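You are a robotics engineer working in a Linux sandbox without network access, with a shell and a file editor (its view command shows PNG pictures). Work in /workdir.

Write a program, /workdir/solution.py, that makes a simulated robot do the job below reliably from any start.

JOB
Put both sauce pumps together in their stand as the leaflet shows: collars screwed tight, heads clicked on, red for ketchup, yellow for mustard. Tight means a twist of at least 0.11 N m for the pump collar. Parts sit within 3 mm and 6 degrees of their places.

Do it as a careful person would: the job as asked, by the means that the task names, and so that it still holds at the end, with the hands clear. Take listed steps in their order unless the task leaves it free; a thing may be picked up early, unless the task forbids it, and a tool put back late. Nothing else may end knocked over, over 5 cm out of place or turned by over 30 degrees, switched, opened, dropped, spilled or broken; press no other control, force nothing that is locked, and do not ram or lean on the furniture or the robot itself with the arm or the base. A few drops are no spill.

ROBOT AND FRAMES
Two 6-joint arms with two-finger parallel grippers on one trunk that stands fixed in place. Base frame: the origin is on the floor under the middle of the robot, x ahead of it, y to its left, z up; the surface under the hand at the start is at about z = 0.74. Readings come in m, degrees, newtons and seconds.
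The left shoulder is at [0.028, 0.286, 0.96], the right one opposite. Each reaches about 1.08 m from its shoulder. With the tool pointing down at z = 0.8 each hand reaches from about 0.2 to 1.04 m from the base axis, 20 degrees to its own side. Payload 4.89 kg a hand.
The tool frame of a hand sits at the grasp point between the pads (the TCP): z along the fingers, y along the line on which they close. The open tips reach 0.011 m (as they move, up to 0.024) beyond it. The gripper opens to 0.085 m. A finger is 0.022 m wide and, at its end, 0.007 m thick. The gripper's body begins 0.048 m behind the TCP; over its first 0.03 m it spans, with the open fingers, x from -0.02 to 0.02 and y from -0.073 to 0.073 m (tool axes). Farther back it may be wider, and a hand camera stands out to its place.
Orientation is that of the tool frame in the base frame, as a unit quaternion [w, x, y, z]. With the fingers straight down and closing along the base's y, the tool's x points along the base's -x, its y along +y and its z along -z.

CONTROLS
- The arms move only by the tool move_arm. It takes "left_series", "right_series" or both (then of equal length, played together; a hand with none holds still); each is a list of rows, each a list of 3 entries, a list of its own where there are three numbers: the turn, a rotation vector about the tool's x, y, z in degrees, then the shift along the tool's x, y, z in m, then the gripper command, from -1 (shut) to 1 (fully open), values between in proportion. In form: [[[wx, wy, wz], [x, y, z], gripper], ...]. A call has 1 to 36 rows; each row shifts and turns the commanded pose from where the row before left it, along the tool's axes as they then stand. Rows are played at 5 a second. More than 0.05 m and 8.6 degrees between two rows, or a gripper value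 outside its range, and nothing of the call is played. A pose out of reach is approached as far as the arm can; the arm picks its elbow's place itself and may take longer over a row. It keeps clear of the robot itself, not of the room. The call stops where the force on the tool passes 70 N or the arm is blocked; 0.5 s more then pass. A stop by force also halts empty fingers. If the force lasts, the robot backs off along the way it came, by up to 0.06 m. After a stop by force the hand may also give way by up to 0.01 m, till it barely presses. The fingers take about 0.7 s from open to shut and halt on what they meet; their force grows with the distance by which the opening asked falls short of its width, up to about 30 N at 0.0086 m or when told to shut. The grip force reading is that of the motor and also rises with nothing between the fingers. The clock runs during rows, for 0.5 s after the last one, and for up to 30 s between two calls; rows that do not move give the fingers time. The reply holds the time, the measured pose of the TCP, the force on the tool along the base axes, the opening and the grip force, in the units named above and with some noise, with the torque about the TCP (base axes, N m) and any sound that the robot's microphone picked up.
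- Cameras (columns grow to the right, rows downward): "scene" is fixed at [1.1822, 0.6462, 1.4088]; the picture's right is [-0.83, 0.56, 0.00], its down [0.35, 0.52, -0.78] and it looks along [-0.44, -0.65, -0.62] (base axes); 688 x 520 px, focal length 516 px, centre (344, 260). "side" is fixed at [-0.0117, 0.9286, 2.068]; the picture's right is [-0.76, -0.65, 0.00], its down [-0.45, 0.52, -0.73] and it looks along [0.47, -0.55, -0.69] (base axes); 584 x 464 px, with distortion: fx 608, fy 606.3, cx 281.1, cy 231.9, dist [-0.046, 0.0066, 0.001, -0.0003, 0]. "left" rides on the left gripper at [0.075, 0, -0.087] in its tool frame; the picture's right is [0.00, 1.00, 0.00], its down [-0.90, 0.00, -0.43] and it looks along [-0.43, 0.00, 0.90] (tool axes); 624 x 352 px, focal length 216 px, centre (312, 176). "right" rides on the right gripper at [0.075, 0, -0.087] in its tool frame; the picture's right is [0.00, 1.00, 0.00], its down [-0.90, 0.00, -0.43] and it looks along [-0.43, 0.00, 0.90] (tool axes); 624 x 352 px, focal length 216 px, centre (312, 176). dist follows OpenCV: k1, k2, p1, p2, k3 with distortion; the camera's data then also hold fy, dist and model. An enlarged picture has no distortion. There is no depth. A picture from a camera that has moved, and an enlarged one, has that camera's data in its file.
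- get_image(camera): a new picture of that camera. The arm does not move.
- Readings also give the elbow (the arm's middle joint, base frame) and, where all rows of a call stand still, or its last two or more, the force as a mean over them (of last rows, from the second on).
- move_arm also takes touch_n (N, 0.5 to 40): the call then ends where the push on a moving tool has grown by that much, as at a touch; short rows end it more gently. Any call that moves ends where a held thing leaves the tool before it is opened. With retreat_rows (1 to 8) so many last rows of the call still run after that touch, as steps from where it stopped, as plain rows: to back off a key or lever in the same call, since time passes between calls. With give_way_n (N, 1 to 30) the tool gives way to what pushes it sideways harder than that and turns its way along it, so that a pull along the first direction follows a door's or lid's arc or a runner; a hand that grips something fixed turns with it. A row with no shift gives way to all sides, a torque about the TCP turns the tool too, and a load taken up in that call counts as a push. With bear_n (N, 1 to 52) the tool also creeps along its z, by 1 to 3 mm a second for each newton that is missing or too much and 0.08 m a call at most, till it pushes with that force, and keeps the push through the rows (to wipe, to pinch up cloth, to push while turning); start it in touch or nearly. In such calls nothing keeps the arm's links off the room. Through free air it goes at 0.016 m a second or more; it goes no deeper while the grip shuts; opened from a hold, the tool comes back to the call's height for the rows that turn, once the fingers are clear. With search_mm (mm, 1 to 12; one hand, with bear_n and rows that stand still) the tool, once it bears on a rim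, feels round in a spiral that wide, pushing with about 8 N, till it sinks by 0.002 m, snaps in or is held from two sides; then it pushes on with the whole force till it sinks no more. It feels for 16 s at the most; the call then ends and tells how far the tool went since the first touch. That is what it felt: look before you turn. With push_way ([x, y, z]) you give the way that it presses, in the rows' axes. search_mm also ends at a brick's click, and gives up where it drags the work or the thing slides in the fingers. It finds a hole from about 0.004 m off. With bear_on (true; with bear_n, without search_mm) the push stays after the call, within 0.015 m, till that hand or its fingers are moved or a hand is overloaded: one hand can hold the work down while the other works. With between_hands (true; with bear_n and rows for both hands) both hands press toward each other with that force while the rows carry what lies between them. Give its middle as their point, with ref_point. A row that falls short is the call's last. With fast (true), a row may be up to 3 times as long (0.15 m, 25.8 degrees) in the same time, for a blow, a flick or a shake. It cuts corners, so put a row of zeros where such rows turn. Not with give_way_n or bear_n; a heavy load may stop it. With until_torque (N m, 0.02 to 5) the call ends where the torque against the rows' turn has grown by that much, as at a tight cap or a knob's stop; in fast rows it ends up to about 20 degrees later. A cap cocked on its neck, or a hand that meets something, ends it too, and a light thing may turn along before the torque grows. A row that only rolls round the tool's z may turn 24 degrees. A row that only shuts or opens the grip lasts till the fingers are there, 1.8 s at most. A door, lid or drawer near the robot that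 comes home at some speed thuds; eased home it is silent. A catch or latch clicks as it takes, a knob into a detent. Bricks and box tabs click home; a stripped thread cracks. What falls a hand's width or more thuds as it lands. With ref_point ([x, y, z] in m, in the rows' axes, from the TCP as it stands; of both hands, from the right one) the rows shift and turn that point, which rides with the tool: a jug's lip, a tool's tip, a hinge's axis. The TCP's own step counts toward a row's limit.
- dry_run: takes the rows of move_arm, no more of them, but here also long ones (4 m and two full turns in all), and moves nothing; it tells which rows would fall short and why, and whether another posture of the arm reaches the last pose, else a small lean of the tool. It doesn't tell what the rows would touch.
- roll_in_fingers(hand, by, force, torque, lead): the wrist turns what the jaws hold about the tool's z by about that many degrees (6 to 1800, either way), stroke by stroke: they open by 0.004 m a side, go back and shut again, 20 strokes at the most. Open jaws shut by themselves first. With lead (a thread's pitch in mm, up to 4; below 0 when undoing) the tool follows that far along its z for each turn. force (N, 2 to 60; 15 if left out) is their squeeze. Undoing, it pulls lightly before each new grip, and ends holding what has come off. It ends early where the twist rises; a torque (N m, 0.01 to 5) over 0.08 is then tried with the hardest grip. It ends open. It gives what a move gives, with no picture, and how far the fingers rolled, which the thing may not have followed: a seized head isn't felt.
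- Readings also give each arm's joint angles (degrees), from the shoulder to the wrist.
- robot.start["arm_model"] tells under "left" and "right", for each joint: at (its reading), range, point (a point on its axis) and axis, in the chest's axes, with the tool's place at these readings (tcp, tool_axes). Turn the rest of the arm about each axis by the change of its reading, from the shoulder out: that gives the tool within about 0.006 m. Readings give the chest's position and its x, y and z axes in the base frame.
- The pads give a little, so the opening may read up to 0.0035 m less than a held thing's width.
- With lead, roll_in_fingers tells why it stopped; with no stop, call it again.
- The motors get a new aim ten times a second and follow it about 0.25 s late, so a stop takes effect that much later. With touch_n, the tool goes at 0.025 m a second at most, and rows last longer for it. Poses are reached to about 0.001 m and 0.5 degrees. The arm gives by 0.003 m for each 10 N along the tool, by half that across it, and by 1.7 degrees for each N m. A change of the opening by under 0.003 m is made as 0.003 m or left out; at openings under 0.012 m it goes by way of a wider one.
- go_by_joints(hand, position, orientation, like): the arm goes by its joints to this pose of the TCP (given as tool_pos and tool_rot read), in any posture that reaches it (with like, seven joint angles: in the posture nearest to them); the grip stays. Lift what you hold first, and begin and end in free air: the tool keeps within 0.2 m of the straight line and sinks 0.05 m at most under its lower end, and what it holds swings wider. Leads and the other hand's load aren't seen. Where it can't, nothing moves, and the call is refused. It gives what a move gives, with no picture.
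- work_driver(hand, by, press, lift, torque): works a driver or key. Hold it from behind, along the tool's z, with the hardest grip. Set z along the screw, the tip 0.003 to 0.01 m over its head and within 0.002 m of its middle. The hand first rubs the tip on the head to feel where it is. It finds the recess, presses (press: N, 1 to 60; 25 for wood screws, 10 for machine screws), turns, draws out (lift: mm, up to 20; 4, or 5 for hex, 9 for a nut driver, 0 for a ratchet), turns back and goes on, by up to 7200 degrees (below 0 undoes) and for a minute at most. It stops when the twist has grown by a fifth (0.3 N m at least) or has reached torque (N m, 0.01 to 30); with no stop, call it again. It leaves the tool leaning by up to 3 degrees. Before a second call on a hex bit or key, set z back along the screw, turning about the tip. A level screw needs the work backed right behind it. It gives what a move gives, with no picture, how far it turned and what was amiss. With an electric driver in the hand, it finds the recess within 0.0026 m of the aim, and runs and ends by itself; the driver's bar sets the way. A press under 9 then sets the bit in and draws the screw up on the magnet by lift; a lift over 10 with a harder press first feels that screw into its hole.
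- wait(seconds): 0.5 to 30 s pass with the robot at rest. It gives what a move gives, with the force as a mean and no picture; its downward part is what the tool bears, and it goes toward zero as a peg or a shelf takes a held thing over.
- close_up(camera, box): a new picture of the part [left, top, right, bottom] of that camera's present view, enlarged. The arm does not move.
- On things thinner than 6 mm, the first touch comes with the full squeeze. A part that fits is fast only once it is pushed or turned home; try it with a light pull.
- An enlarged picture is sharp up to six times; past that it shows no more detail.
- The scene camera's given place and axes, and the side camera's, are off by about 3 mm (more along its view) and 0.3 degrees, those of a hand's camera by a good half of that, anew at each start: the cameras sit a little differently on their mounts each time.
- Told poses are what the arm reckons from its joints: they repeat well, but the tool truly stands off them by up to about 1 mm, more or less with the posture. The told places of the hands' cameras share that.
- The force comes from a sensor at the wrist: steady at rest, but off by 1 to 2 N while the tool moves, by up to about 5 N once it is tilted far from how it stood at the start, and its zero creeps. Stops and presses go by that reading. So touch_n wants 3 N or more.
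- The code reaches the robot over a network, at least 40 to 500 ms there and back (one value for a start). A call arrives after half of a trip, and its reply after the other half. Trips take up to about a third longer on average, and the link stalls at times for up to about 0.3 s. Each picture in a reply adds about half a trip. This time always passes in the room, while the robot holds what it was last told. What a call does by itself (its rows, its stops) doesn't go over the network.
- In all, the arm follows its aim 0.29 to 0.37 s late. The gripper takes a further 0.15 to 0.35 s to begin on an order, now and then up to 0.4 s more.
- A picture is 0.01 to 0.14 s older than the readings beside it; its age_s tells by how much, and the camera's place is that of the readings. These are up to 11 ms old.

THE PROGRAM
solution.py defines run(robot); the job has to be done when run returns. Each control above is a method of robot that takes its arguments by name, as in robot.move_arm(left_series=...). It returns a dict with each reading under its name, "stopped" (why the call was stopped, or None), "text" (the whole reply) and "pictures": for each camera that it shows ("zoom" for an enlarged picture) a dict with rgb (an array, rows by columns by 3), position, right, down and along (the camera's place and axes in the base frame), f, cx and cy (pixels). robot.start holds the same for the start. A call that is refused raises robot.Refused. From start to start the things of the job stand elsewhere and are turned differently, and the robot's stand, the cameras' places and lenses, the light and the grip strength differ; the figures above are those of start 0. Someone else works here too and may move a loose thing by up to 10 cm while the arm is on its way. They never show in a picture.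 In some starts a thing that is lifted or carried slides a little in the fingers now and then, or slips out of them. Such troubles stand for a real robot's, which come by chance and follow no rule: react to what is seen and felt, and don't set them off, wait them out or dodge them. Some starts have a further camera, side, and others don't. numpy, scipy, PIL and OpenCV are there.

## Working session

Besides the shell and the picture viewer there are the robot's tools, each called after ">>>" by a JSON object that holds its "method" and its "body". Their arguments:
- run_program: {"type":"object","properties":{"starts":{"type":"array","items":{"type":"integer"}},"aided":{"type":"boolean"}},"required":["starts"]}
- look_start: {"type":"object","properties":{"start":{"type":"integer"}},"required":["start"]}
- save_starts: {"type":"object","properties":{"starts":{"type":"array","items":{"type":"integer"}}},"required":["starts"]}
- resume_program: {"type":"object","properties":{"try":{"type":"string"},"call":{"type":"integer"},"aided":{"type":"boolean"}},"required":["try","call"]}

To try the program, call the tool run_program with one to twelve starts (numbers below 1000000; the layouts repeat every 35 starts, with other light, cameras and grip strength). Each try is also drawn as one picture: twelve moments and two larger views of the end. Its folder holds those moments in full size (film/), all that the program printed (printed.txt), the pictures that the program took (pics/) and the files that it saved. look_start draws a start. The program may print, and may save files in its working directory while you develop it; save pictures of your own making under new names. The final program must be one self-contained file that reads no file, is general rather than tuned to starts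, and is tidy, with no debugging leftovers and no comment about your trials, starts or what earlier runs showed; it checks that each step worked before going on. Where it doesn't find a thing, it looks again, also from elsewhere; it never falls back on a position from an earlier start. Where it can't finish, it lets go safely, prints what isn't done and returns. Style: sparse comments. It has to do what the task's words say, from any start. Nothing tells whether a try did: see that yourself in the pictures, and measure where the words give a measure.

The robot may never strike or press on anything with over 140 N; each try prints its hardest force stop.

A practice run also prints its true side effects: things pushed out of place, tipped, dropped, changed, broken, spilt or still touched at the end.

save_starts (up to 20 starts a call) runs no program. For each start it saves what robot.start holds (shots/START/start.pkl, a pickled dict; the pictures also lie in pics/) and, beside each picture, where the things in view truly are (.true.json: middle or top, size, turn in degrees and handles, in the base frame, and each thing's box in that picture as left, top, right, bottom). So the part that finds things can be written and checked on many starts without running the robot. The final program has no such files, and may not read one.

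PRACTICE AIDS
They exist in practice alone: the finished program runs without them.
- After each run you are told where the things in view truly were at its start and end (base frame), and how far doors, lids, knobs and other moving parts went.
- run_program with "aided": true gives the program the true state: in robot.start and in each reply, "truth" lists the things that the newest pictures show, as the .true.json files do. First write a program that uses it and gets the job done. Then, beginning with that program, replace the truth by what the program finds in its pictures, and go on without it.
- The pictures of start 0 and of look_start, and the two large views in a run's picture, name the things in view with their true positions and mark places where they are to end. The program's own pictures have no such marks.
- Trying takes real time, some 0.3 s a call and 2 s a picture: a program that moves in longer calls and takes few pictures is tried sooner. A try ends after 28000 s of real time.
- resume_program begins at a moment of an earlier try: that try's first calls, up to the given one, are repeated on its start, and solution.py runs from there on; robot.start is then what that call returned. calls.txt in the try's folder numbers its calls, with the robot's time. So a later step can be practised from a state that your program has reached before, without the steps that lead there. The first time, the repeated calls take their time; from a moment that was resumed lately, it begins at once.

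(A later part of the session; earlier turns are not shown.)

```bash
cd /workdir; sed -n '/=== spring red/,$p' runs/041_start84/log.txt | grep -v "   call" | sed -E 's/survey .*(spring[^;]*;[^;]*;).*/survey ... \1/' | cut -c1-150 | head -110
```

```text
  === spring red
    grasp left spring at [ 815.8  249.2  751.1] tilt 89 lean 16/75 low 31.0 open 36
    #64 inspect spring s0.54 seen 0.65 judged 0.42 moved [-3.7  0.6  0.1] 1.4d tilt 90.1 TRUE err [ 0.1  0.8  1.1] tilt 90
    #65 inspect spring s0.50 seen 0.67 judged 0.42 moved [ 1.9 -0.   0.3] 0.1d tilt 89.9 TRUE err [ 2.1  0.9  0.3] tilt 90
  TROUBLE [237 t503.6] Trouble: the spring cannot be taken as it lies
    #66 inspect spring s0.51 seen 0.67 judged 0.41 moved [-0.1  0.   0.3] 0.2d tilt 90.2 TRUE err [ 2.   0.9  0.2] tilt 90
  TROUBLE [239 t506.9] Trouble: the spring cannot be taken as it lies
  #67 survey ... spring 0.59 t90; jar 0.47;
    #68 inspect spring s0.43 seen 0.65 judged 0.15 moved [-6.9  1.5  0.2] 0.6d tilt 90.4 TRUE err [-2.8  1.9  0.2] tilt 90
  TROUBLE [266 t553.6] Missing: the spring is not where it was
  #69 survey ... spring 0.25 t89; jar 0.47;
  #70 survey ... spring 0.25 t90; jar 0.47;
    grasp left spring at [ 799.1  255.1  764.7] tilt 0 lean 0/0 low 31.0 open 36
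    #71 inspect spring s0.10 seen 0.90 judged 0.03 moved [ 2.6  2.8  0.2] 0.2d tilt 0.3 TRUE err [-10.3   8.9  14.9] tilt 90
  TROUBLE [319 t638.2] Missing: the spring is not where it was
  #72 survey ... spring 0.25 t90; jar 0.47;
  #73 survey ... spring 0.25 t90; jar 0.47;
    grasp left spring at [ 816.8  253.6  764.9] tilt 0 lean 0/0 low 31.0 open 36
    #74 inspect spring s0.14 seen 0.96 judged 0.07 moved [-0.1 -6.3 -0.2] 0.2d tilt 0.5 TRUE err [ 4.7 -1.7 14.6] tilt 90
  TROUBLE [372 t724.3] Missing: the spring is not where it was
  #75 survey ... spring 0.25 t91; jar 0.47;
  #76 survey ... spring 0.25 t91; jar 0.47;
    #77 bore barrel s0.64 seen 0.46 moved [ 0.7  0.2  0. ] 0.0d tilt 0.0 TRUE err [ 2.6  0.4  0. ] tilt 0
  bore spring 0.10
    grasp right spring at [ 627.2 -111.9  751.3] tilt 91 lean 46/45 low 26.0 open 36
    #78 inspect spring s0.37 seen 0.96 judged 0.34 moved [-1.4 -1.7 -0.4] 1.2d tilt 89.6 TRUE err [-2.3  0.4  0.9] tilt 90
  shut 20.0 for 20.0
    #79 landmark barrel s0.56 seen 0.17 moved [-2.3  0.4  0. ] 0.0d tilt 0.0 TRUE err [-0.4  0.6  0. ] tilt 0
    #80 twin barrel s0.60 seen 0.39 moved [ 3.1  0.5 -1.7] 0.0d tilt 0.0 TRUE err [ 2.7  1.1 -1.7] tilt 0
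    #81 part spring s0.43 seen 1.45 moved [-0.1  0.6  1.1] 0.7d tilt 0.6 TRUE err [-0.5  0.6  1. ] tilt 1
  lowered: short 0.3 of depth 23.5, drop 59.5
    #82 bore barrel s0.66 seen 0.46 moved [ 3.1 -0.5  0. ] 0.0d tilt 0.0 TRUE err [ 1.8  0.2  0. ] tilt 0
  bore spring 0.90
  seated: off [ 0.  0.  0.] tilt 0.0 yaw 0.0
  === spring yellow
    #83 bore barrel s0.60 seen 0.46 moved [ 3.6 -0.1 -0. ] 0.0d tilt 0.0 TRUE err [ 2.5  0.2  0. ] tilt 0
  bore spring 0.10
  TROUBLE [446 t856.1] Missing: no spring is to be seen
  #84 survey ... spring 0.25; jar 0.51;
    grasp left spring at [ 816.   249.2  750.2] tilt 89 lean 16/75 low 31.0 open 36
    #85 inspect spring s0.52 seen 0.65 judged 0.44 moved [-3.9  0.6  0.4] 1.1d tilt 90.0 TRUE err [ 0.1  0.8  0.6] tilt 90
    #86 inspect spring s0.50 seen 0.67 judged 0.42 moved [ 1.9 -0.1  0.3] 0.2d tilt 90.1 TRUE err [ 2.   0.8  0.3] tilt 90
  TROUBLE [476 t903.0] Trouble: the spring cannot be taken as it lies
  #87 survey ... spring 0.25; jar 0.51;
    grasp left spring at [ 815.7  249.2  751. ] tilt 89 lean 16/75 low 26.0 open 28
    #88 inspect spring s0.54 seen 0.65 judged 0.44 moved [-5.4  1.  -0.1] 0.7d tilt 89.7 TRUE err [-1.7  1.2  0.9] tilt 90
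    #89 inspect spring s0.52 seen 0.68 judged 0.42 moved [ 3.6 -0.6  0.4] 0.4d tilt 90.0 TRUE err [ 1.9  0.7  0.5] tilt 90
  TROUBLE [506 t953.2] Trouble: the spring cannot be taken as it lies
    #90 inspect spring s0.50 seen 0.67 judged 0.41 moved [-0.2  0.3  0.2] 0.2d tilt 89.9 TRUE err [ 1.9  0.9  0.1] tilt 90
  TROUBLE [508 t956.2] Trouble: the spring cannot be taken as it lies
  #91 survey ... spring 0.25; jar 0.51;
    #92 inspect spring s0.45 seen 0.65 judged 0.15 moved [-1.4  0.8  0.5] 0.4d tilt 90.2 TRUE err [ 2.8  1.2  0.2] tilt 90
  TROUBLE [535 t994.9] Missing: the spring is not where it was
  #93 survey ... spring 0.25; jar 0.51;
    [562 t1037.8] left at [  572.3     4.1  1046.8] F [ 0.1 -0.5 -0.6] gap 85.1 {}  []
  #94 survey ... spring 0.25; jar 0.51;
    grasp left spring at [ 801.3  254.2  764.9] tilt 0 lean 0/0 low 31.0 open 36
    #95 inspect spring s0.12 seen 0.96 judged 0.05 moved [-1.9 -0.4 -0.1] 0.2d tilt 0.1 TRUE err [-12.6   4.7  14.8] tilt 90
  TROUBLE [588 t1077.6] Missing: the spring is not where it was
  #96 survey ... spring 0.25; jar 0.51;
  #97 survey ... spring 0.25; jar 0.51;
    #98 bore barrel s0.62 seen 0.46 moved [ 3.1 -0.2 -0. ] 0.0d tilt 0.0 TRUE err [ 2.   0.1  0. ] tilt 0
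  bore spring 0.10
  TROUBLE [641 t1159.2] Missing: no spring is to be seen
  #99 survey ... spring 0.25; jar 0.51;
    grasp left spring at [ 813.9  249.6  751.2] tilt 89 lean 16/75 low 26.0 open 28
    #100 inspect spring s0.51 seen 0.66 judged 0.39 moved [-3.7  0.7 -0. ] 1.1d tilt 90.0 TRUE err [-1.8  1.3  1.1] tilt 90
    #101 inspect spring s0.51 seen 0.67 judged 0.41 moved [ 3.6 -0.5  0.4] 0.3d tilt 90.0 TRUE err [ 1.9  0.9  0.4] tilt 90
  TROUBLE [671 t1210.0] Trouble: the spring cannot be taken as it lies
  #102 survey ... spring 0.25; jar 0.51;
    #103 inspect spring s0.43 seen 0.65 judged 0.16 moved [-6.6  1.5  0.4] 0.1d tilt 89.6 TRUE err [-2.6  1.8  0.2] tilt 90
  TROUBLE [698 t1248.0] Missing: the spring is not where it was
```

```bash
cd /workdir; sed -n '/=== plunger red/,/=== collar red/p' runs/041_start80/log.txt | grep -v "   call\|landmark\|twin" | sed -E 's/survey .*(plunge[^;]*;[^;]*;).*/survey ... \1/' | cut -c1-150 | head -90; echo; sed -n '1,/=== cover red/p' runs/041_start83/log.txt | cut -c1-170 | head -30; grep -B4 -A3 TROUBLE runs/041_start85/log.txt | cut -c1-250
```

```text
  === plunger red
    #65 inspect plunger s0.23 seen 0.53 judged 0.18 moved [  0.6 -12.8   0.8] 0.9d tilt 93.9 TRUE err [-112.4 -202.1  -38. ] tilt 0
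  TROUBLE [219 t487.6] Missing: the plunger is not where it was
  #66 survey ... plunge 0.40; jar 0.57;
    grasp left plunger at [ 545.2  598.6  749. ] tilt 95 lean 40/55 low 33.0 open 26
    #67 inspect plunger s0.35 seen 0.70 judged 0.29 moved [-14.8   5.4   1.3] 1.9d tilt 95.1 TRUE err [-244.5  319.   -36.8] tilt 0
    grasp left plunger at [ 529.7  604.1  748.4] tilt 95 lean 30/65 low 33.0 open 26
    #68 inspect plunger s0.24 seen 0.67 judged 0.20 moved [-5.6  1.6  0.2] 1.0d tilt 95.4 TRUE err [-250.9  320.6  -38.4] tilt 0
  shut 0.0 for 10.0
  TROUBLE [254 t551.5] Missing: the plunger could not be taken
  #69 survey ... plunge 0.40; jar 0.57;
  #70 survey ... plunge 0.40; jar 0.57;
    grasp right plunger at [ 804.4 -172.9  787. ] tilt 0 lean 0/0 low 58.0 open 26
    #71 inspect plunger s0.59 seen 0.59 judged 0.47 moved [ 0.4 -0.2 -0.2] 0.2d tilt 0.2 TRUE err [-0.2 -0.1 -0.2] tilt 0
  shut 10.0 for 10.0
    #74 part plunger s0.62 seen 0.94 moved [-0.8 -0.6  2.2] 0.5d tilt 0.6 TRUE err [ 0.1 -0.6 -0. ] tilt 0
  lowered: short 0.4 of depth 33.0, drop 0.0
    #77 part plunger s0.66 seen 0.67 moved [ 0.3 -0.1 -0.3] 0.5d tilt 0.5 TRUE err [ 0.8 -0.6  0.1] tilt 1
  seated: off [ 0.2  0.6  0.1] tilt 0.5 yaw -49.6
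  === plunger yellow
    #78 inspect plunger s0.24 seen 0.41 judged 0.18 moved [-0.7 -1.   0. ] 0.3d tilt 92.5 TRUE err [ -27.8 -480.7 -129.6] tilt 1
  TROUBLE [322 t677.1] Missing: the plunger is not where it was
  #79 survey ... plunge 0.40; jar 0.59;
    grasp right plunger at [674.  -68.9 751.8] tilt 89 lean 4/85 low 68.0 open 26
    #80 inspect plunger s0.31 seen 0.62 judged 0.25 moved [ 0.1  2.  -0.1] 0.4d tilt 89.5 TRUE err [ -47.9 -145.9 -124.3] tilt 1
    #81 inspect plunger s0.32 seen 0.61 judged 0.25 moved [ 1.1  1.3 -0.1] 0.7d tilt 90.2 TRUE err [ -46.7 -144.7 -125.2] tilt 1
  TROUBLE [352 t724.8] Trouble: the plunger cannot be taken as it lies
  #82 survey ... plunge 0.40; jar 0.59;
  #83 survey ... plunge 0.40; jar 0.59;
    #84 inspect plunger s0.32 seen 0.57 judged 0.25 moved [ 0.  -0.2  0. ] 0.2d tilt 90.0 TRUE err [ -59.9   16.9 -126.5] tilt 1
    grasp left collar at [ 675.8  184.6  755.8] tilt 1 lean 1/0 low 3.0 open 55
    #85 inspect collar s0.41 seen 0.52 judged 0.32 moved [-0.6  0.3  0.1] 0.0d tilt 1.0 TRUE err [-0.9 -0.1 -0.1] tilt 0
  shut 38.3 for 39.0
  set down collar at [ 873.6  222.2  771.7] tilt 0
    [412 t838.2] left at [ 873.6  222.   774. ] F [ 0.2  0.6  1.5] gap 38.3 {'touch_n': 4} stopped in row 15 (left hand): the force on the tool change
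  TROUBLE [414 t842.5] Trouble: the plunger cannot be taken as it lies
    #86 inspect plunger s0.35 seen 0.61 judged 0.28 moved [-0.8 -2.   0. ] 0.4d tilt 90.2 TRUE err [ -60.6   15.  -125.5] tilt 1
  TROUBLE [416 t847.8] Trouble: the plunger cannot be taken as it lies
  #87 survey ... plunge 0.40; jar 0.59;
    grasp right plunger at [674.2 -69.2 751.3] tilt 89 lean 4/85 low 68.0 open 26
    #88 inspect plunger s0.32 seen 0.60 judged 0.23 moved [-0.2  3.  -0.1] 0.7d tilt 89.5 TRUE err [ -48.1 -145.2 -124.8] tilt 1
    #89 inspect plunger s0.26 seen 0.64 judged 0.21 moved [-0.5 -2.5  0. ] 0.6d tilt 90.1 TRUE err [ -48.6 -147.7 -125.1] tilt 1
  TROUBLE [446 t895.6] Trouble: the plunger cannot be taken as it lies
    #90 inspect plunger s0.34 seen 0.60 judged 0.27 moved [ 2.1  2.7 -0.1] 0.5d tilt 90.6 TRUE err [ -46.5 -145.1 -125.6] tilt 1
  TROUBLE [448 t899.0] Trouble: the plunger cannot be taken as it lies
  #91 survey ... plunge 0.40; jar 0.59;
  #92 survey ... plunge 0.40; jar 0.59;
    #93 inspect plunger s0.33 seen 0.57 judged 0.27 moved [ 0.2 -0.6  0. ] 0.4d tilt 89.4 TRUE err [ -59.5   16.2 -125.7] tilt 1
  TROUBLE [500 t985.4] Trouble: the plunger cannot be taken as it lies
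    #94 inspect plunger s0.33 seen 0.58 judged 0.27 moved [ 0. -0.  0.] 0.1d tilt 89.5 TRUE err [ -59.5   16.3 -125.1] tilt 1
  TROUBLE [502 t988.6] Trouble: the plunger cannot be taken as it lies
  #95 survey ... plunge 0.40; jar 0.59;
  #96 survey ... plunge 0.40; jar 0.59;
    grasp left plunger at [ 774.4  284.   785.9] tilt 1 lean 1/0 low 58.0 open 26
    #97 inspect plunger s0.77 seen 0.52 judged 0.34 moved [-0.4  0.7  0.4] 0.5d tilt 0.2 TRUE err [-1.1 -0.3 -0.8] tilt 0
  shut 9.7 for 10.0
    #100 part plunger s0.63 seen 0.97 moved [-1.2  0.8  2.3] 0.2d tilt 0.3 TRUE err [-1.5  0.2 -0.5] tilt 0
  lowered: short -0.2 of depth 33.0, drop 0.0
    #103 part plunger s0.65 seen 0.66 moved [-0.6 -0.3  0.1] 0.2d tilt 0.2 TRUE err [-1.2 -0.2 -0.1] tilt 0
  seated: off [-0.1  0.5 -0.1] tilt 0.2 yaw 115.5
  === collar red

  left mount [-0.5 -1.1  0.2] 0.73
  right mount [ 1.2 -1.3 -0.8] 0.76
  === jar red
   call 3 cpu 0
  #1 survey left b 0.42; right  0.49; stand 0.41; leafle 0.47; jar 0.53 t90; jar 0.51; cover 0.50; cover 0.47; head 0.56; head 0.41 t21; barrel 0.42; barrel 0.41; collar 
    #2 inspect jar s0.46 seen 0.28 judged 0.30 moved [-5.6  6.2  0.4] 1.8d tilt 87.9 TRUE err [-128.5  299.8   -3.3] tilt 9
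  TROUBLE [30 t60.3] Trouble: the jar cannot be taken as it lies
    #3 inspect jar s0.62 seen 0.21 judged 0.36 moved [ 0.9  0.2 -0.6] 2.1d tilt 90.0 TRUE err [-127.7  300.    -3.1] tilt 9
  TROUBLE [32 t67.4] Trouble: the jar cannot be taken as it lies
    [49 t92.5] left at [  830.8   485.4  1050.5] F [-0.4 -0.2 -0.5] gap 85.2 {}  []
    [52 t96.0] left at [  631.3   563.9  1048.7] F [ 0.4 -0.1  0. ] gap 85.2 {}  []
  #4 survey left b 0.42; right  0.49; stand 0.41; leafle 0.47; jar 0.51; cover 0.50; cover 0.47; head 0.56; head 0.41 t22; barrel 0.42; barrel 0.41; collar 0.40; collar 0
    grasp left jar at [ 952.9  355.7  788.6] tilt 8 lean 6/10 low 60.0 open 21
    #5 inspect jar s0.64 seen 0.66 judged 0.52 moved [-1.  -1.1 -0.1] 0.1d tilt 8.3 TRUE err [-0.1 -0.4  0.4] tilt 9
  shut 4.8 for 4.6
    #6 landmark stand s0.61 seen 0.30 moved [-1.4  0.1  0. ] 0.0d tilt 0.0 TRUE err [-0.3 -0.1  0. ] tilt 0
    #7 twin stand s0.61 seen 0.28 moved [ 0.4  0.4  0.6] 0.0d tilt 0.0 TRUE err [ 0.1  0.2  0.6] tilt 0
    #8 part jar s0.62 seen 0.95 moved [ 0.9 -0.2  2.1] 1.1d tilt 1.0 TRUE err [-0.1  0.1  0.4] tilt 1
  lowered: short 0.1 of depth 42.0, drop 0.0
    #9 landmark stand s0.66 seen 0.28 moved [ 0.1 -0.3  0. ] 0.0d tilt 0.0 TRUE err [-0.2 -0.4  0. ] tilt 0
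    #10 twin stand s0.64 seen 0.28 moved [ 0.3  0.6  0.7] 0.0d tilt 0.0 TRUE err [ 0.1  0.2  0.7] tilt 0
    #11 part jar s0.66 seen 1.08 moved [ 0.3  0.3 -0.3] 0.3d tilt 0.3 TRUE err [-0.4 -0.3  0.5] tilt 0
  seated: off [ 1.   0.4 -0. ] tilt 0.3 yaw -75.9
  === jar yellow
   call 73 cpu 42
    grasp right jar at [ 916.1 -455.8  791. ] tilt 1 lean 1/0 low 60.0 open 21
    #12 inspect jar s0.62 seen 0.67 judged 0.50 moved [-0.1 -0.7  0.1] 0.3d tilt 0.4 TRUE err [ 1.  -0.5  1.2] tilt 0
  shut 4.4 for 4.6
    #13 landmark stand s0.51 seen 0.32 moved [ 1.6  0.3  0. ] 0.0d tilt 0.0 TRUE err [ 1.4 -0.1  0. ] tilt 0
    #14 twin stand s0.63 seen 0.28 moved [-0.7  0.5  0.7] 0.0d tilt 0.0 TRUE err [ 0.7  0.4  0.7] tilt 0
    grasp left plunger at [ 873.8  385.7  756.2] tilt 94 lean 19/75 low 38.0 open 26
    [219 t460.5] right at [ 606.9  218.2  952.5] F [ 2.4 -0.9  0.5] gap 85.1 {}  ['right hand out of reach, approached as far as the arm can: row 17 (row 17: the arm would meet the other arm; short by 0.011 m and 1.0 degrees)']
    [220 t461.4] right at [ 607.4  217.6  952.8] F [ 2.3 -0.9  0.5] gap 85.1 {}  ['right hand out of reach, approached as far as the arm can: row 1 (row 1: the arm would meet the other arm; short by 0.011 m and 1.0 degrees)']
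    [221 t462.4] right at [ 607.4  217.6  952.8] F [ 2.3 -0.8  0.7] gap 85.1 {}  ['right hand out of reach, approached as far as the arm can: row 1 (row 1: the arm would meet the other arm; short by 0.012 m and 1.0 degrees)']
  TROUBLE [221 t462.4] Missing: the right arm was stopped on its way
  #76 survey left b 0.49; right  0.47; stand 0.39; leafle 0.44; head 0.61; head 0.51; collar 0.41; plunge 0.47; plunge 0.35 t93; jar 0.59; cover 0.57; barrel 0.40; ball 0.54; spring 0.40; jar 0.57; cover 0.46; barrel 0.49; ball 0.49; spring 0.28; col
    grasp left plunger at [ 875.5  385.5  756.3] tilt 93 lean 48/45 low 28.0 open 26
    #77 inspect plunger s0.69 seen 0.61 judged 0.56 moved [-0.5 -0.1 -1.2] 1.8d tilt 94.5 TRUE err [ 1.  -0.5 -1. ] tilt 95
```

```bash
cd /workdir && ls && wc -l src/*.py && cat src/h_job.py
```

```text
__pycache__
bak
dev
pics
runs
shots
solution.py
src
start0
tr.py
   113 src/a_head.py
    58 src/b_arm.py
   259 src/c_shapes.py
   169 src/d_see.py
   220 src/e_find.py
   521 src/f_plan.py
   176 src/g_rig.py
   605 src/h_job.py
  2121 total
# ---------------------------------------------------------------- the job

SEARCH_ORDER = (*FLAT, 'jar', 'cover', 'head', 'barrel', 'collar', 'plunger', 'spring', 'ball')
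SCAN_SHIFTS = ((0, 0, 0), (-0.06, 0.04, 0), (-0.12, -0.04, 0))
LANDMARKS = {**{kind: seat.base for kind, seat in SEATS.items()}, 'head': 'cover'}
TWO_FACED = ('cover', 'collar', 'head')
SUNKEN = ('ball', 'spring')
PROBES = np.vstack([around(0.0012, 0, 6), around(0.0023, 0, 12)])
PITCH, TIGHT, TIGHT_HEIGHT = 0.003, 0.18, 94.5
ATTEMPTS = 9


def sure(thing):
    return thing.score > {'jar': 0.42, 'spring': 0.2, 'ball': 0.2}.get(thing.kind, 0.3)


def holds(gap, width):
    return max(0.45 * width, width - 0.007) < gap < width + 0.007


class Job(Rig):
    def __init__(self, robot):
        super().__init__(robot)
        self.pumps = [Pump(colour) for colour in WELLS]
        self.mistaken, self.refused, self.shifts = [], [], cycle(SCAN_SHIFTS)

    def loose(self, *kinds):
        taken = [part for pump in self.pumps for part in pump.built()] + [hand.held for hand in self.hands.values()]
        return [thing for thing in self.things if thing.kind in kinds and thing not in taken]

    def others(self, *without):
        return solids_of([thing for thing in self.things if thing not in without])

    def nearest_hand(self, point):
        return self.hands['left' if point[1] > 0 else 'right']

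    # ------------------------------------------------------------ looking round

    def survey(self, views):
        """Finds everything that is neither held nor on a pump, and tells whether nothing is missing or doubtful."""
        search = Search(views, (0.37, -0.65), (1.17, 0.65))
        built = [part for pump in self.pumps for part in pump.built()]
        held = [hand.held for hand in self.hands.values() if hand.held]
        known = [thing for thing in filter(sure, self.loose(*SEARCH_ORDER))
                 if search.confirms(thing, self.others(thing))]
        for thing in known + built:
            search.explain(thing)

        def credible(thing):
            places = [place for kind, place in self.mistaken if kind == thing.kind]
            return all(np.linalg.norm(thing.middle - place) >= 0.008 for place in places)

        for kind in SEARCH_ORDER:
            count = (1 if kind in FLAT else 2) - sum(thing.kind == kind for thing in known + held)
            known += search.find(kind, count, known, credible) if count else []
            if kind == 'stand':
                self.set_stand([thing for thing in known if thing.kind == kind])
                known += built
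        self.things = known + held
        debug('survey', self, search.views)
        return len(self.things) == len(FLAT) + 2 * len(SEATS) and all(map(sure, self.loose(*SEATS)))

    def set_stand(self, found):
        if not found:
            raise Missing('the stand is not to be seen')
        stand = found[0]
        stand.T = frame((*stand.T[:2, 3], TABLE), UP, stand.T[:3, 0])
        for pump in self.pumps:
            for part in pump.built():
                part.T = stand.T @ inverse(pump.parts['stand'].T) @ part.T
            pump.parts['stand'] = stand

    def look_round(self):
        views = self.scan(next(self.shifts), 0)
        if not self.survey(views):
            self.survey(views + self.scan(next(self.shifts), 0.13))

    def choose(self, pump, kind):
        """A part that lies on the pump already; else a head by its colour, or the part from that head's board."""
        parts = [part for part in self.loose(kind) if kind != 'head' or part.colour == pump.colour]
        if not parts:
            self.mistaken = []
            raise Missing(f'no {kind} is to be seen')
        heads = [(head.middle, 1 if head.colour == pump.colour else -1) for head in self.loose('head')]

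        def remoteness(part):
            return sum(sign * np.linalg.norm(part.middle - place) for place, sign in heads) - 10 * pump.bears(part)

        return min(parts, key=remoteness)

    def inspect(self, hand, part):
        """Measures a loose part, and what is next to it, from close by."""
        points = body(part)
        view = self.look(hand, points + 0.012 * unit(points - part.middle))
        trial, others = Thing(part.kind, part.T), self.others(part)
        spread = freedom((0.003, 0.003, 0.001), (1, 1, 5) if part.level else 4)
        refit(fit(trial, [view], spread, others, 600), [view], spread, others, not trial.upright)
        if part.kind in TWO_FACED:
            # The hollow side has fainter edges, so it gets a handicap.
            both = trial, fit(trial.flipped(), [view], spread, others, 600)
            trial = max(both, key=lambda thing: thing.score * (1 - 0.08 * thing.axis @ unit(view.eye - part.middle)))
        score = judge(trial, [view], others)
        debug('fit', self, 'inspect', [view], trial, part.T, others, score)
        if score < 0.19 or part.kind == 'head' and trial.colour != part.colour:
            self.mistaken.append((part.kind, part.middle))
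            self.refused.append(hand.aim @ pose(UP * HOVER))
            self.things.remove(part)
            raise Missing(f'the {part.kind} is not where it was')
        for floor in (TABLE, BOARD_TOP):
            if abs(lowest(trial) - floor) < 0.0025:
                ray = trial.middle - view.eye
                trial.T = shifted(trial.T, ray * (floor - lowest(trial)) / min(ray[2], -0.5 * np.linalg.norm(ray)))
        part.T = trial.T
        for thing in self.loose(*SEARCH_ORDER):
            if thing is not part and distance(points, thing.solids()).min() < 0.02:
                trial = fit(Thing(thing.kind, thing.T), [view], freedom((0.002, 0.002, 0), 0), self.others(thing))
                thing.T = trial.T if trial.score > 0.4 and trial.seen > 0.05 else thing.T

    # ------------------------------------------------------------ picking up

    def hover(self, part, pump, relay=False):
        """Brings a hand over a part, in a way that suits where it is to go, and returns the grasp, if there is any."""
        lift, hand = 0.05, None
        if pump and pump.bears(part):
            lift = max(lift, pump.mouth(part.kind)[2, 3] - lowest(part) + ABOVE_MOUTH)
        for looks_taken in range(5):
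            grasp = hand and self.grasp(part, [hand], pump, lift, self.refused, relay)
            grasp = grasp or self.grasp(part, list(self.hands.values()), pump, lift, self.refused, relay)
            if grasp is None:
                return None
            if grasp.hand is hand and close(hand.aim, grasp.hover, 0.012 * looks_taken, 10 * looks_taken):
                return grasp
            hand = grasp.hand
            debug('grasp', self, part, grasp)
            if pump and not relay:
                way = self.placing(hand, part, inverse(part.T) @ grasp.T, grasp.width, pump)[1]
                self.post_watcher(hand, pump, part.kind, way.hover, way.final, way.away, grasp.hover, grasp.T)
            self.make_room(hand, grasp.T, grasp.lifted)
            self.go(hand, grasp.hover, grasp.opening)
            self.inspect(hand, part)
        raise Trouble(f'the {part.kind} does not keep still')

    def pick(self, part, grasp):
        hand = grasp.hand
        hand.ask(grasp.opening)
        self.play({hand: line(hand.aim, grasp.hover, 0.01, 4) + [grasp.hover] * 2})
        self.creep(hand, (grasp.T @ pose(-UP * 0.008), 0.005), (grasp.T, 0.002))
        if close(self.tool(hand), grasp.T, 0.003, 2):
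            if self.reading['stopped']:
                self.play({hand: [shifted(hand.aim, UP * 0.001)]})
            self.fingers(hand, 0)
            debug('note', f'shut {hand.gap * 1000:.1f} for {grasp.width * 1000:.1f}')
            if holds(hand.gap, grasp.width):
                hand.held, hand.hold, hand.width = part, inverse(part.T) @ grasp.T, grasp.width
                if self.other(hand).held is part:
                    self.back_off(self.other(hand), self.other(hand).width + PASS_OPENING, BACK_OFF)
                    return hand
                if self.creep(hand, (grasp.lifted, 0.005), touch=12):
                    return hand
                self.creep(hand, (grasp.T, 0.003))
        self.refused.append(grasp.T)
        self.back_off(hand, grasp.opening, HOVER)
        raise Missing(f'the {part.kind} could not be taken')

    def hand_over(self, giver, pump):
        """Turns an overturned part the right way up by passing it to the other hand."""
        part, way = giver.held, self.passing(giver, giver.held, giver.hold, giver.width, pump)[1]
        if way is None:
            self.set_down(giver)
            raise Missing(f'the {part.kind} could not be handed over')
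        meeting, grasp = way
        debug('note', f'hand over at {at(meeting) * 1000}')
        self.go(giver, meeting)
        hold = inverse(part.T) @ grasp.T
        self.go(grasp.hand, grasp.hover, grasp.opening, make_room=False)
        self.measure(part, [self.look(hand, body(part)) for hand in self.hands.values()])
        giver.hold = inverse(part.T) @ self.tool(giver)
        return self.pick(part, Grasp(grasp.hand, part.T @ hold, grasp.width, grasp.opening, 0))

    def set_down(self, hand):
        part = hand.held
        way = self.placing(hand, part, hand.hold, hand.width, None)[1]
        if way is None:
            raise Trouble(f'there is no place for the {part.kind}')
        debug('note', f'set down {part.kind} at {at(way.final) * 1000} tilt {angle((way.final @ inverse(hand.hold))[:3, 2], UP):.0f}')
        self.go(hand, way.hover)
        above, below = shifted(way.final, UP * 0.006), shifted(way.final, -UP * 0.002)
        self.creep(hand, (way.hover, 1), (above, 0.004), (below, 0.001), touch=4)
        self.back_off(hand, way.opening, BACK_OFF)
        self.refused = []

    def free_up(self, part):
        """Moves a part that cannot be taken as it lies to a better place, or else what is next to it."""
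        hand = self.nearest_hand(part.middle)
        self.go(hand, self.viewpoint(hand, body(part), 0.18, (80, 60)), OPEN)
        self.inspect(hand, part)
        for thing in sorted(self.loose(*SEATS), key=lambda thing: np.linalg.norm(thing.middle - part.middle)):
            grasp = np.linalg.norm(thing.middle - part.middle) < 0.11 and self.hover(thing, None)
            if grasp:
                self.set_down(self.pick(thing, grasp))
                break

    def fetch(self, pump, kind):
        """Takes the next part for a pump, and returns the hand that has it."""
        part = self.choose(pump, kind)
        grasp = self.hover(part, pump)
        if grasp is None and kind == 'spring' and not part.upright:
            part.T = part.flipped().T
            grasp = self.hover(part, pump)
        if grasp is None and kind not in LYING and not part.upright:
            grasp = self.hover(part, pump, relay=True)
            if grasp:
                return self.hand_over(self.pick(part, grasp), pump)
        if grasp is None:
            self.free_up(part)
            grasp = self.hover(part, pump)
        if grasp is None:
            self.refused = []
            raise Trouble(f'the {kind} cannot be taken as it lies')
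        return self.pick(part, grasp)

    # ------------------------------------------------------------ measuring at the pump

    def post_watcher(self, hand, pump, kind, T, *more):
        """Brings the other camera to where it sees the mouth across this hand's view from T, and out of its way."""
        watcher, mouth = self.other(hand), pump.mouth(kind)[:3, 3]
        points = mouth + np.vstack([around(0.012, z) for z in (0.002, 0.02)])
        avoid = [solid for P in (T, shifted(T, UP * 0.05), *more) for solid in arm_solids(hand.name, P, OPEN)]
        goal = self.viewpoint(watcher, points, 0.27, (25, 38, 55), at(T @ MOUNT) - mouth, avoid, hand_solids(T, 0.04))
        if not close(watcher.aim, goal, 0.01, 3):
            self.go(watcher, goal, OPEN)

    def observe(self, hand, pump, part):
        """Pictures of a part at its pump from both hands, made to agree on where the pump stands."""
        landmark, mouth = pump.parts[LANDMARKS[part.kind]], pump.mouth(part.kind)[:3, 3]
        points, others = body(landmark), self.others(landmark)
        near = (np.linalg.norm((points - mouth)[:, :2], axis=1) < 0.055) & (points[:, 2] > points[:, 2].max() - 0.025)
        points = np.vstack([body(part), points[near]])
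        own, side = self.look(hand, points), self.look(self.other(hand), points)
        turn, level = {'barrel': 5, 'stand': 0.3}.get(landmark.kind, 0), angle(own.eye - points[-1], UP) > 60
        spread = freedom((0.002, 0.002, 0.001 if level else 0), (0, 0, turn))
        mine = fit(Thing(landmark.kind, landmark.T), [own], spread, others, 600)
        debug('fit', self, 'landmark', [own], mine, landmark.T, others)
        place = mine.T if mine.score > 0.25 and mine.seen > 0.04 else landmark.T
        sink = UP * (landmark.T - place)[2, 3]
        place, own.eye, own.tool = shifted(place, sink), own.eye + sink, shifted(own.tool, sink)
        twin = fit(Thing(landmark.kind, place), [side], freedom(0.002, 0), others, 800)
        debug('fit', self, 'twin', [side], twin, place, others)
        if twin.score < 0.2:
            raise Missing(f'the {landmark.kind} is not where it was')
        side.eye, shift = side.eye + (place - twin.T)[:3, 3], (place - landmark.T)[:3, 3]
        for thing in pump.built() if part is hand.held else [*pump.built(), part]:
            thing.T = shifted(thing.T, shift)
        landmark.T = place
        if part.kind in ('collar', 'head'):
            self.find_stem(pump.parts['plunger'], [own, side])
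        return [own, side]

    def find_stem(self, plunger, views):
        """The plunger may lean on its spring."""
        others = self.others(plunger)
        near, far = (fit(Thing('plunger', plunger.T), views, freedom((reach, reach, 0), (1, 1, 0)), others, 800)
                     for reach in (0.001, 0.003))
        trial = far if far.score > near.score + 0.05 else near
        debug('fit', self, 'stem', views, trial, plunger.T, others)
        if trial.score > 0.3 and trial.seen > 0.05:
            plunger.T = trial.T

    def measure(self, part, views, *elsewhere):
        """Fits a part near its expected pose, or, failing that, farther from it. Tells whether it was seen."""
        others, best = self.others(part), None
        for k, T in enumerate([part.T, part.T, *elsewhere]):
            spread = freedom(0.005 if k else 0.0015, 0 if part.kind == 'ball' else 8 if k else 2)
            trial = refit(fit(Thing(part.kind, T), views, spread, others, 1500), views, spread * 0.5, others, False)
            best = trial if best is None or trial.score > best.score + 0.03 else best
< truncated lines 296-341 >
...', f'bore {part.kind} {(brightness(4, 20) if part.kind == "ball" else min(brightness(10, 23, x, y) for x in steps for y in steps)) / brightness(11, 55):.2f}')
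        if part.kind == 'ball':
            return brightness(4, 20) > 0.5 * brightness(11, 55)
        return min(brightness(10, 23, x, y) for x in steps for y in steps) > 0.33 * brightness(11, 55)

    def landed(self, pump, kind):
        """Looks on the pump for a part that is nowhere on the table, and returns it if it sits right there."""
        part, hand = Thing(kind, pump.seat(kind), pump.colour), self.nearest_hand(at(pump.seat(kind)))
        self.things.append(part)
        if kind not in SUNKEN:
            self.go(hand, self.viewpoint(hand, at(pump.mouth(kind)) + around(0.012, 0.01), 0.2, (55, 70)))
            self.post_watcher(hand, pump, kind, hand.aim)
        return part if self.seated(hand, pump, part) else None

    # ------------------------------------------------------------ putting on

    def align(self, hand, pump):
        """Brings the held part over its mouth, by what both cameras show."""
        part = hand.held
        way = self.placing(hand, part, hand.hold, hand.width, pump)[1]
        for _ in range(4):
            if way is None:
                break
            self.post_watcher(hand, pump, part.kind, way.hover, way.final, way.away)
            if not close(hand.aim, way.hover, 0.02, 10):
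                self.go(hand, shifted(way.hover, UP * 0.025))
            arrived = self.creep(hand, (way.hover, 0.005), (way.hover, 1))
            views = self.observe(hand, pump, part)
            slid = [shifted(part.T, -UP * length) for length in (0.009, 0.018)]
            swung = [turned(part.T, at(hand.aim, z=0.012), hand.aim[:3, 1] * turn)
                     for turn in (-18, 18) if part.kind != 'ball']
            if not self.measure(part, views, *slid, *swung):
                break
            hand.hold = inverse(part.T) @ views[0].tool
            way = self.placing(hand, part, hand.hold, hand.width, pump)[1]
            if arrived and way and close(hand.aim, way.hover, 0.003, 2.5):
                return way
        self.set_down(hand)
        raise Missing(f'the {part.kind} could not be lined up as it was held')

    def lower(self, hand, way, probes):
        """Lowers the held part through its mouth, feeling beside it where it catches, and tells whether it went in."""
        depth = (way.entry - way.final)[2, 3]
        # A collar that has met the thread must not be lifted again: the barrel would come with it.
        enough = {'head': depth - 0.001, 'collar': 0.008}.get(hand.held.kind, 0.002)
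        end = way.final if way.drop else shifted(way.final, -UP * 0.0012)
        legs = [(way.hover, 0.001), (way.hover, 1), (shifted(way.entry, UP * 0.004), 0.004)]
        if depth > 0.02:
            legs += [(shifted(way.entry, -UP * 0.004), 0.0015), (shifted(way.final, UP * 0.008), 0.004)]
        self.creep(hand, *[leg for leg in legs if leg[0][2, 3] > way.final[2, 3]], (end, 0.0015))
        for probe in [*probes, None]:
            short = (self.tool(hand) - way.final)[2, 3]
            debug('note', f'lowered: short {short * 1000:.1f} of depth {depth * 1000:.1f}, drop {way.drop * 1000:.1f}')
            if short < enough or probe is None:
                return short < enough
            start = shifted(way.final, probe + UP * (short + 0.002))
            self.play({hand: [shifted(hand.aim, UP * 0.002), start, start]})
            self.creep(hand, (shifted(end, probe), 0.0015))

    def click(self, hand, pump, way):
        """Pushes a head home; if the grip is too weak for that, the fingertips press on its top."""
        self.creep(hand, (shifted(hand.aim, -UP * 0.02), 0.0015), touch=24)
        heard, head = 'snap' in self.reading['text'], hand.held
        self.back_off(hand, way.opening, BACK_OFF)
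        head.T = pump.seat('head')
        if not heard:
            top = at(head.T, z=head.shape.height + fingertip(0))
            poses = frame(top, -UP, heading(np.arange(0, 360, 30)))
            costs = strain(hand.name, poses, shifted(poses, UP * BACK_OFF)) + travel(hand.name, hand.aim, poses)
            press = poses[np.argmin(costs)]
            self.go(hand, shifted(press, UP * 0.035))
            self.fingers(hand, 0)
            self.creep(hand, (shifted(press, UP * 0.012), 0.004), (shifted(press, -UP * 0.01), 0.0015), touch=28)
            self.play({hand: line(hand.aim, shifted(press, UP * BACK_OFF), 0.01)})
            self.fingers(hand, OPEN)

    def insert(self, hand, pump):
        part = hand.held
        for probes in ((), PROBES):
            way = self.align(hand, pump)
            if self.lower(hand, way, probes):
                break
            self.play({hand: line(hand.aim, way.hover, 0.005)})
        else:
            raise Trouble(f'the {part.kind} caught on its way down')
        if part.kind == 'head':
            self.click(hand, pump, way)
        else:
            self.back_off(hand, way.opening, BACK_OFF)
            part.T = shifted(part.T, -UP * way.drop)
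        if not self.seated(hand, pump, part):
            raise Missing(f'the {part.kind} does not sit right')
        return part

    def put_on(self, pump, kind):
        hand, part = next((hand for hand in self.hands.values() if hand.held), None), None
        one_short = len(self.loose(kind)) < sum(kind not in other.parts for other in self.pumps)
        if hand is None and one_short and not any(map(pump.bears, self.loose(kind))):
            part = self.landed(pump, kind)
        pump.parts[kind] = part or self.insert(hand or self.fetch(pump, kind), pump)

    # ------------------------------------------------------------ the collar

    @contextmanager
    def reached_in(self, hand, goal, opening, length):
        """The hand goes straight on to the goal, and lets go and draws back whatever happens there."""
        try:
            if not self.creep(hand, (goal @ pose(-UP * length), 0.002), (goal, 0.005)):
                raise Trouble(f'the {hand.name} hand met something at the pump')
            yield
        finally:
            self.back_off(hand, opening, length)

    def clamp(self, hand, width):
        self.fingers(hand, 0)
        debug('note', f'clamp {hand.gap * 1000:.1f}')
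        if not holds(hand.gap, width):
            raise Trouble(f'the {hand.name} hand has no hold at the pump')

    def offset(self, view, thing, spread, starts=(0,)):
        """How far a built part is off its known place, as this picture has it."""
        others = self.others(thing)
        trials = [fit(Thing(thing.kind, shifted(thing.T, start)), [view], spread, others, 600) for start in starts]
        trial = max(trials, key=lambda trial: trial.score)
        debug('fit', self, 'offset', [view], trial, thing.T, others)
        if trial.score < 0.2:
            raise Missing(f'the {thing.kind} is not where it was')
        return (trial.T - thing.T)[:3, 3]

    def screw(self, turner, first, span):
        """One stroke on the collar, in small steps once it bites. Tells whether the collar got tight."""
        def turned_on(T, degrees, pitch=PITCH):
            return shifted(turned(T, at(T, z=TURN_PIVOT), -UP * degrees), -UP * pitch * degrees / 360)

        def torque():
            lever = TURN_PIVOT * turner.aim[:3, 2]
            return (self.read(turner, 'ft_torque') - np.cross(lever, self.read(turner, 'force')))[2]

        self.play({turner: [turner.aim] * 2})
        idle, used, twist, bites = torque(), 0, 0, 0
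        self.clamp(turner, TURN_WIDTH)
        while twist < TIGHT and used < span + (12 if bites else -4):
            if bites:
                self.play({turner: [turned_on(turner.aim, 3 if twist > 0.1 else 6)] * 3})
            else:
                turns = np.linspace(0, span - used, int((span - used) / 8) + 2)[1:]
                if not self.play({turner: [turned_on(turner.aim, turn) for turn in turns]}, until_torque=0.08):
                    bites = 5
            used = wrap(bearing(first[:3, 1]) - bearing(turner.aim[:3, 1]) - 150) + 150
            twist = abs(torque() - idle)
            bites = 4 if twist > 0.06 else max(bites - 1, 0)
            debug('note', f'twist {twist:.3f} at {used:.0f}')
        if twist < TIGHT:
            self.fingers(turner, TURN_OPENING)
            self.play({turner: [turned_on(first, turn, 0) for turn in np.arange(used, 0, -STROKE_STEP)] + [first] * 2})
        return twist >= TIGHT

    def side_look(self, hand, pump):
        """How far the pump is off its known place, and how high the collar stands over the barrel's hexagon."""
        cover, collar = pump.parts['cover'], pump.parts['collar']
        view = self.look(hand, np.vstack([body(cover), body(collar)]))
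        off = self.offset(view, cover, freedom((0.001, 0.002, 0.001), 0, hand.aim[:3, :3]))
        collar.T = pump.seat('collar', TIGHT_HEIGHT)
        gap = (self.offset(view, collar, freedom(0.001, 0), off + np.outer((0, 0.003, 0.006), UP)) - off)[2]
        collar.T = shifted(collar.T, UP * gap)
        debug('note', f'collar gap {gap * 1000:.1f}')
        return off, gap

    def on_collar(self, hand, collar, grip):
        """The grip on the collar, corrected by a look from where the hand hovers."""
        view = self.look(hand, body(collar) + 0.01 * unit(body(collar) - collar.middle))
        off = self.offset(view, collar, freedom((0.002, 0.002, 0.001), 0))
        return shifted(grip, (at(collar.T) + off - at(grip, z=TURN_PIVOT)) * (1, 1, 0))

    def screw_down(self, turner, collar, stroke):
        self.go(turner, stroke[0] @ pose(-UP * TURN_AWAY), TURN_OPENING, make_room=False)
        first, span = self.on_collar(turner, collar, stroke[0]), STROKE_STEP * (len(stroke) - 1)
        with self.reached_in(turner, first, TURN_OPENING, TURN_AWAY):
            return any(self.screw(turner, first, span) for _ in range(1400 // span))

    def tighten(self, pump):
        """One hand keeps the barrel from turning while the other screws the collar down."""
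        holder, hold, stroke = self.wrench(pump, self.refused)
        self.refused.append(hold)
        turner, across = self.other(holder), hold[:3, 1]
        debug('note', f'holder {holder.name} way {bearing(hold[:3, 2]):.0f} stroke {len(stroke) * 8 - 8} lean {angle(stroke[0][:3, 2], -UP):.0f}')
        if clearance(turner.name, turner.aim, turner.skin(0.012), arm_solids(holder.name, hold, OPEN)) < 0.02:
            self.park(turner)
        self.go(holder, hold @ pose(-UP * HOLD_AWAY), HOLD_OPENING)
        off, gap = self.side_look(holder, pump)
        if not pump.tight:
            with self.reached_in(holder, shifted(hold, across * (across @ off)), HOLD_OPENING, HOLD_AWAY):
                self.clamp(holder, HOLD_WIDTH)
                pump.tight = self.screw_down(turner, pump.parts['collar'], stroke)
            _, gap = self.side_look(holder, pump)
        pump.tight = pump.tight and gap < 0.002
        if not pump.tight:
            raise Trouble('the collar is not down and tight')

    def off_axis(self, hand, pump, grips):
        """How far the collar stands off the middle of its well, by two looks that each tell this across their sight."""
        stand, collar, spread = pump.parts['stand'], pump.parts['collar'], freedom(0.002, 0)
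        well, across = at(pump.seat('jar')), []
        for grip in grips:
            self.go(hand, grip @ pose(-UP * TURN_AWAY), TURN_OPENING)
            view = self.look(hand, np.vstack([body(collar), well + around(0.055, 0), well + around(0.055, 0.042)]))
            off = at(collar.T) + self.offset(view, collar, spread) - well - self.offset(view, stand, spread)
            across.append(grip[:3, 1] @ off)
        off = np.r_[np.linalg.solve(grips[:, :2, 1], across), 0]
        debug('note', f'off axis {(off * 1000).round(2).tolist()}')
        for part in pump.built():
            part.T = shifted(part.T, (well + off - at(part.T)) * (1, 1, 0))
        return off

    def centre(self, pump):
        """The play of jar, cover and barrel adds up: shifts the barrel, by its collar, over the middle of the well."""
        hand, grips = self.crossed_grips(pump)
        self.make_room(hand, *grips)
        for tolerance in (0.0007, 0.0008, 0.001, 0.0015):
            off = self.off_axis(hand, pump, grips)
            if np.linalg.norm(off) < tolerance:
                return
            grips = grips[::-1]
            with self.reached_in(hand, self.on_collar(hand, pump.parts['collar'], grips[0]), TURN_OPENING, TURN_AWAY):
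                self.clamp(hand, TURN_WIDTH)
                self.creep(hand, (shifted(hand.aim, -off), 0.001))
        raise Trouble('the pump does not stand over the middle of its well')

    # ------------------------------------------------------------ the whole

    def persist(self, step, *arguments):
        """Does a step; after a mishap does it again, with a new look round where that may help."""
        unsure, self.mistaken, self.refused = not self.things, [], []
        for attempt in range(ATTEMPTS):
            try:
                if unsure:
                    self.look_round()
                return step(*arguments)
            except Trouble as trouble:
                print(f'Mishap: {trouble}.')
                unsure = isinstance(trouble, Missing) or attempt % 2 == 1 or not self.things
                debug('trouble', self, trouble)
        raise Trouble('too many mishaps')

    def work(self):
        self.calibrate()
        for kind in SEATS:
            for pump in self.pumps:
                debug('note', f'=== {kind} {pump.colour}')
                self.persist(self.put_on, pump, kind)
                if kind == 'collar':
                    self.persist(self.tighten, pump)
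                    with suppress(Trouble):
                        self.persist(self.centre, pump)

    def stand_clear(self):
        for hand in self.hands.values():
            with suppress(Trouble):
                if hand.held:
                    self.set_down(hand)
            with suppress(Trouble):
                if hand.held:
                    self.creep(hand, (shifted(hand.aim, UP * (TABLE - lowest(hand.held))), 0.005), touch=4)
                    self.back_off(hand, min(hand.width + 0.016, OPEN), BACK_OFF)
        for hand in self.hands.values():
            with suppress(Trouble):
                self.park(hand)

    def left_to_do(self):
        for pump in self.pumps:
            steps = [f'put on the {kind}' for kind in SEATS if kind not in pump.parts]
            if not pump.tight:
                steps.append('tighten the collar')
            if steps:
                yield f'Not done on the {pump.colour} pump: ' + ', '.join(steps) + '.'


def run(robot):
    job = Job(robot)
    try:
        job.work()
    except Exception as error:
        print(f'Stopped: {error}.')
    job.stand_clear()
    print('\n'.join(job.left_to_do()) or 'Both pumps are assembled.')
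```

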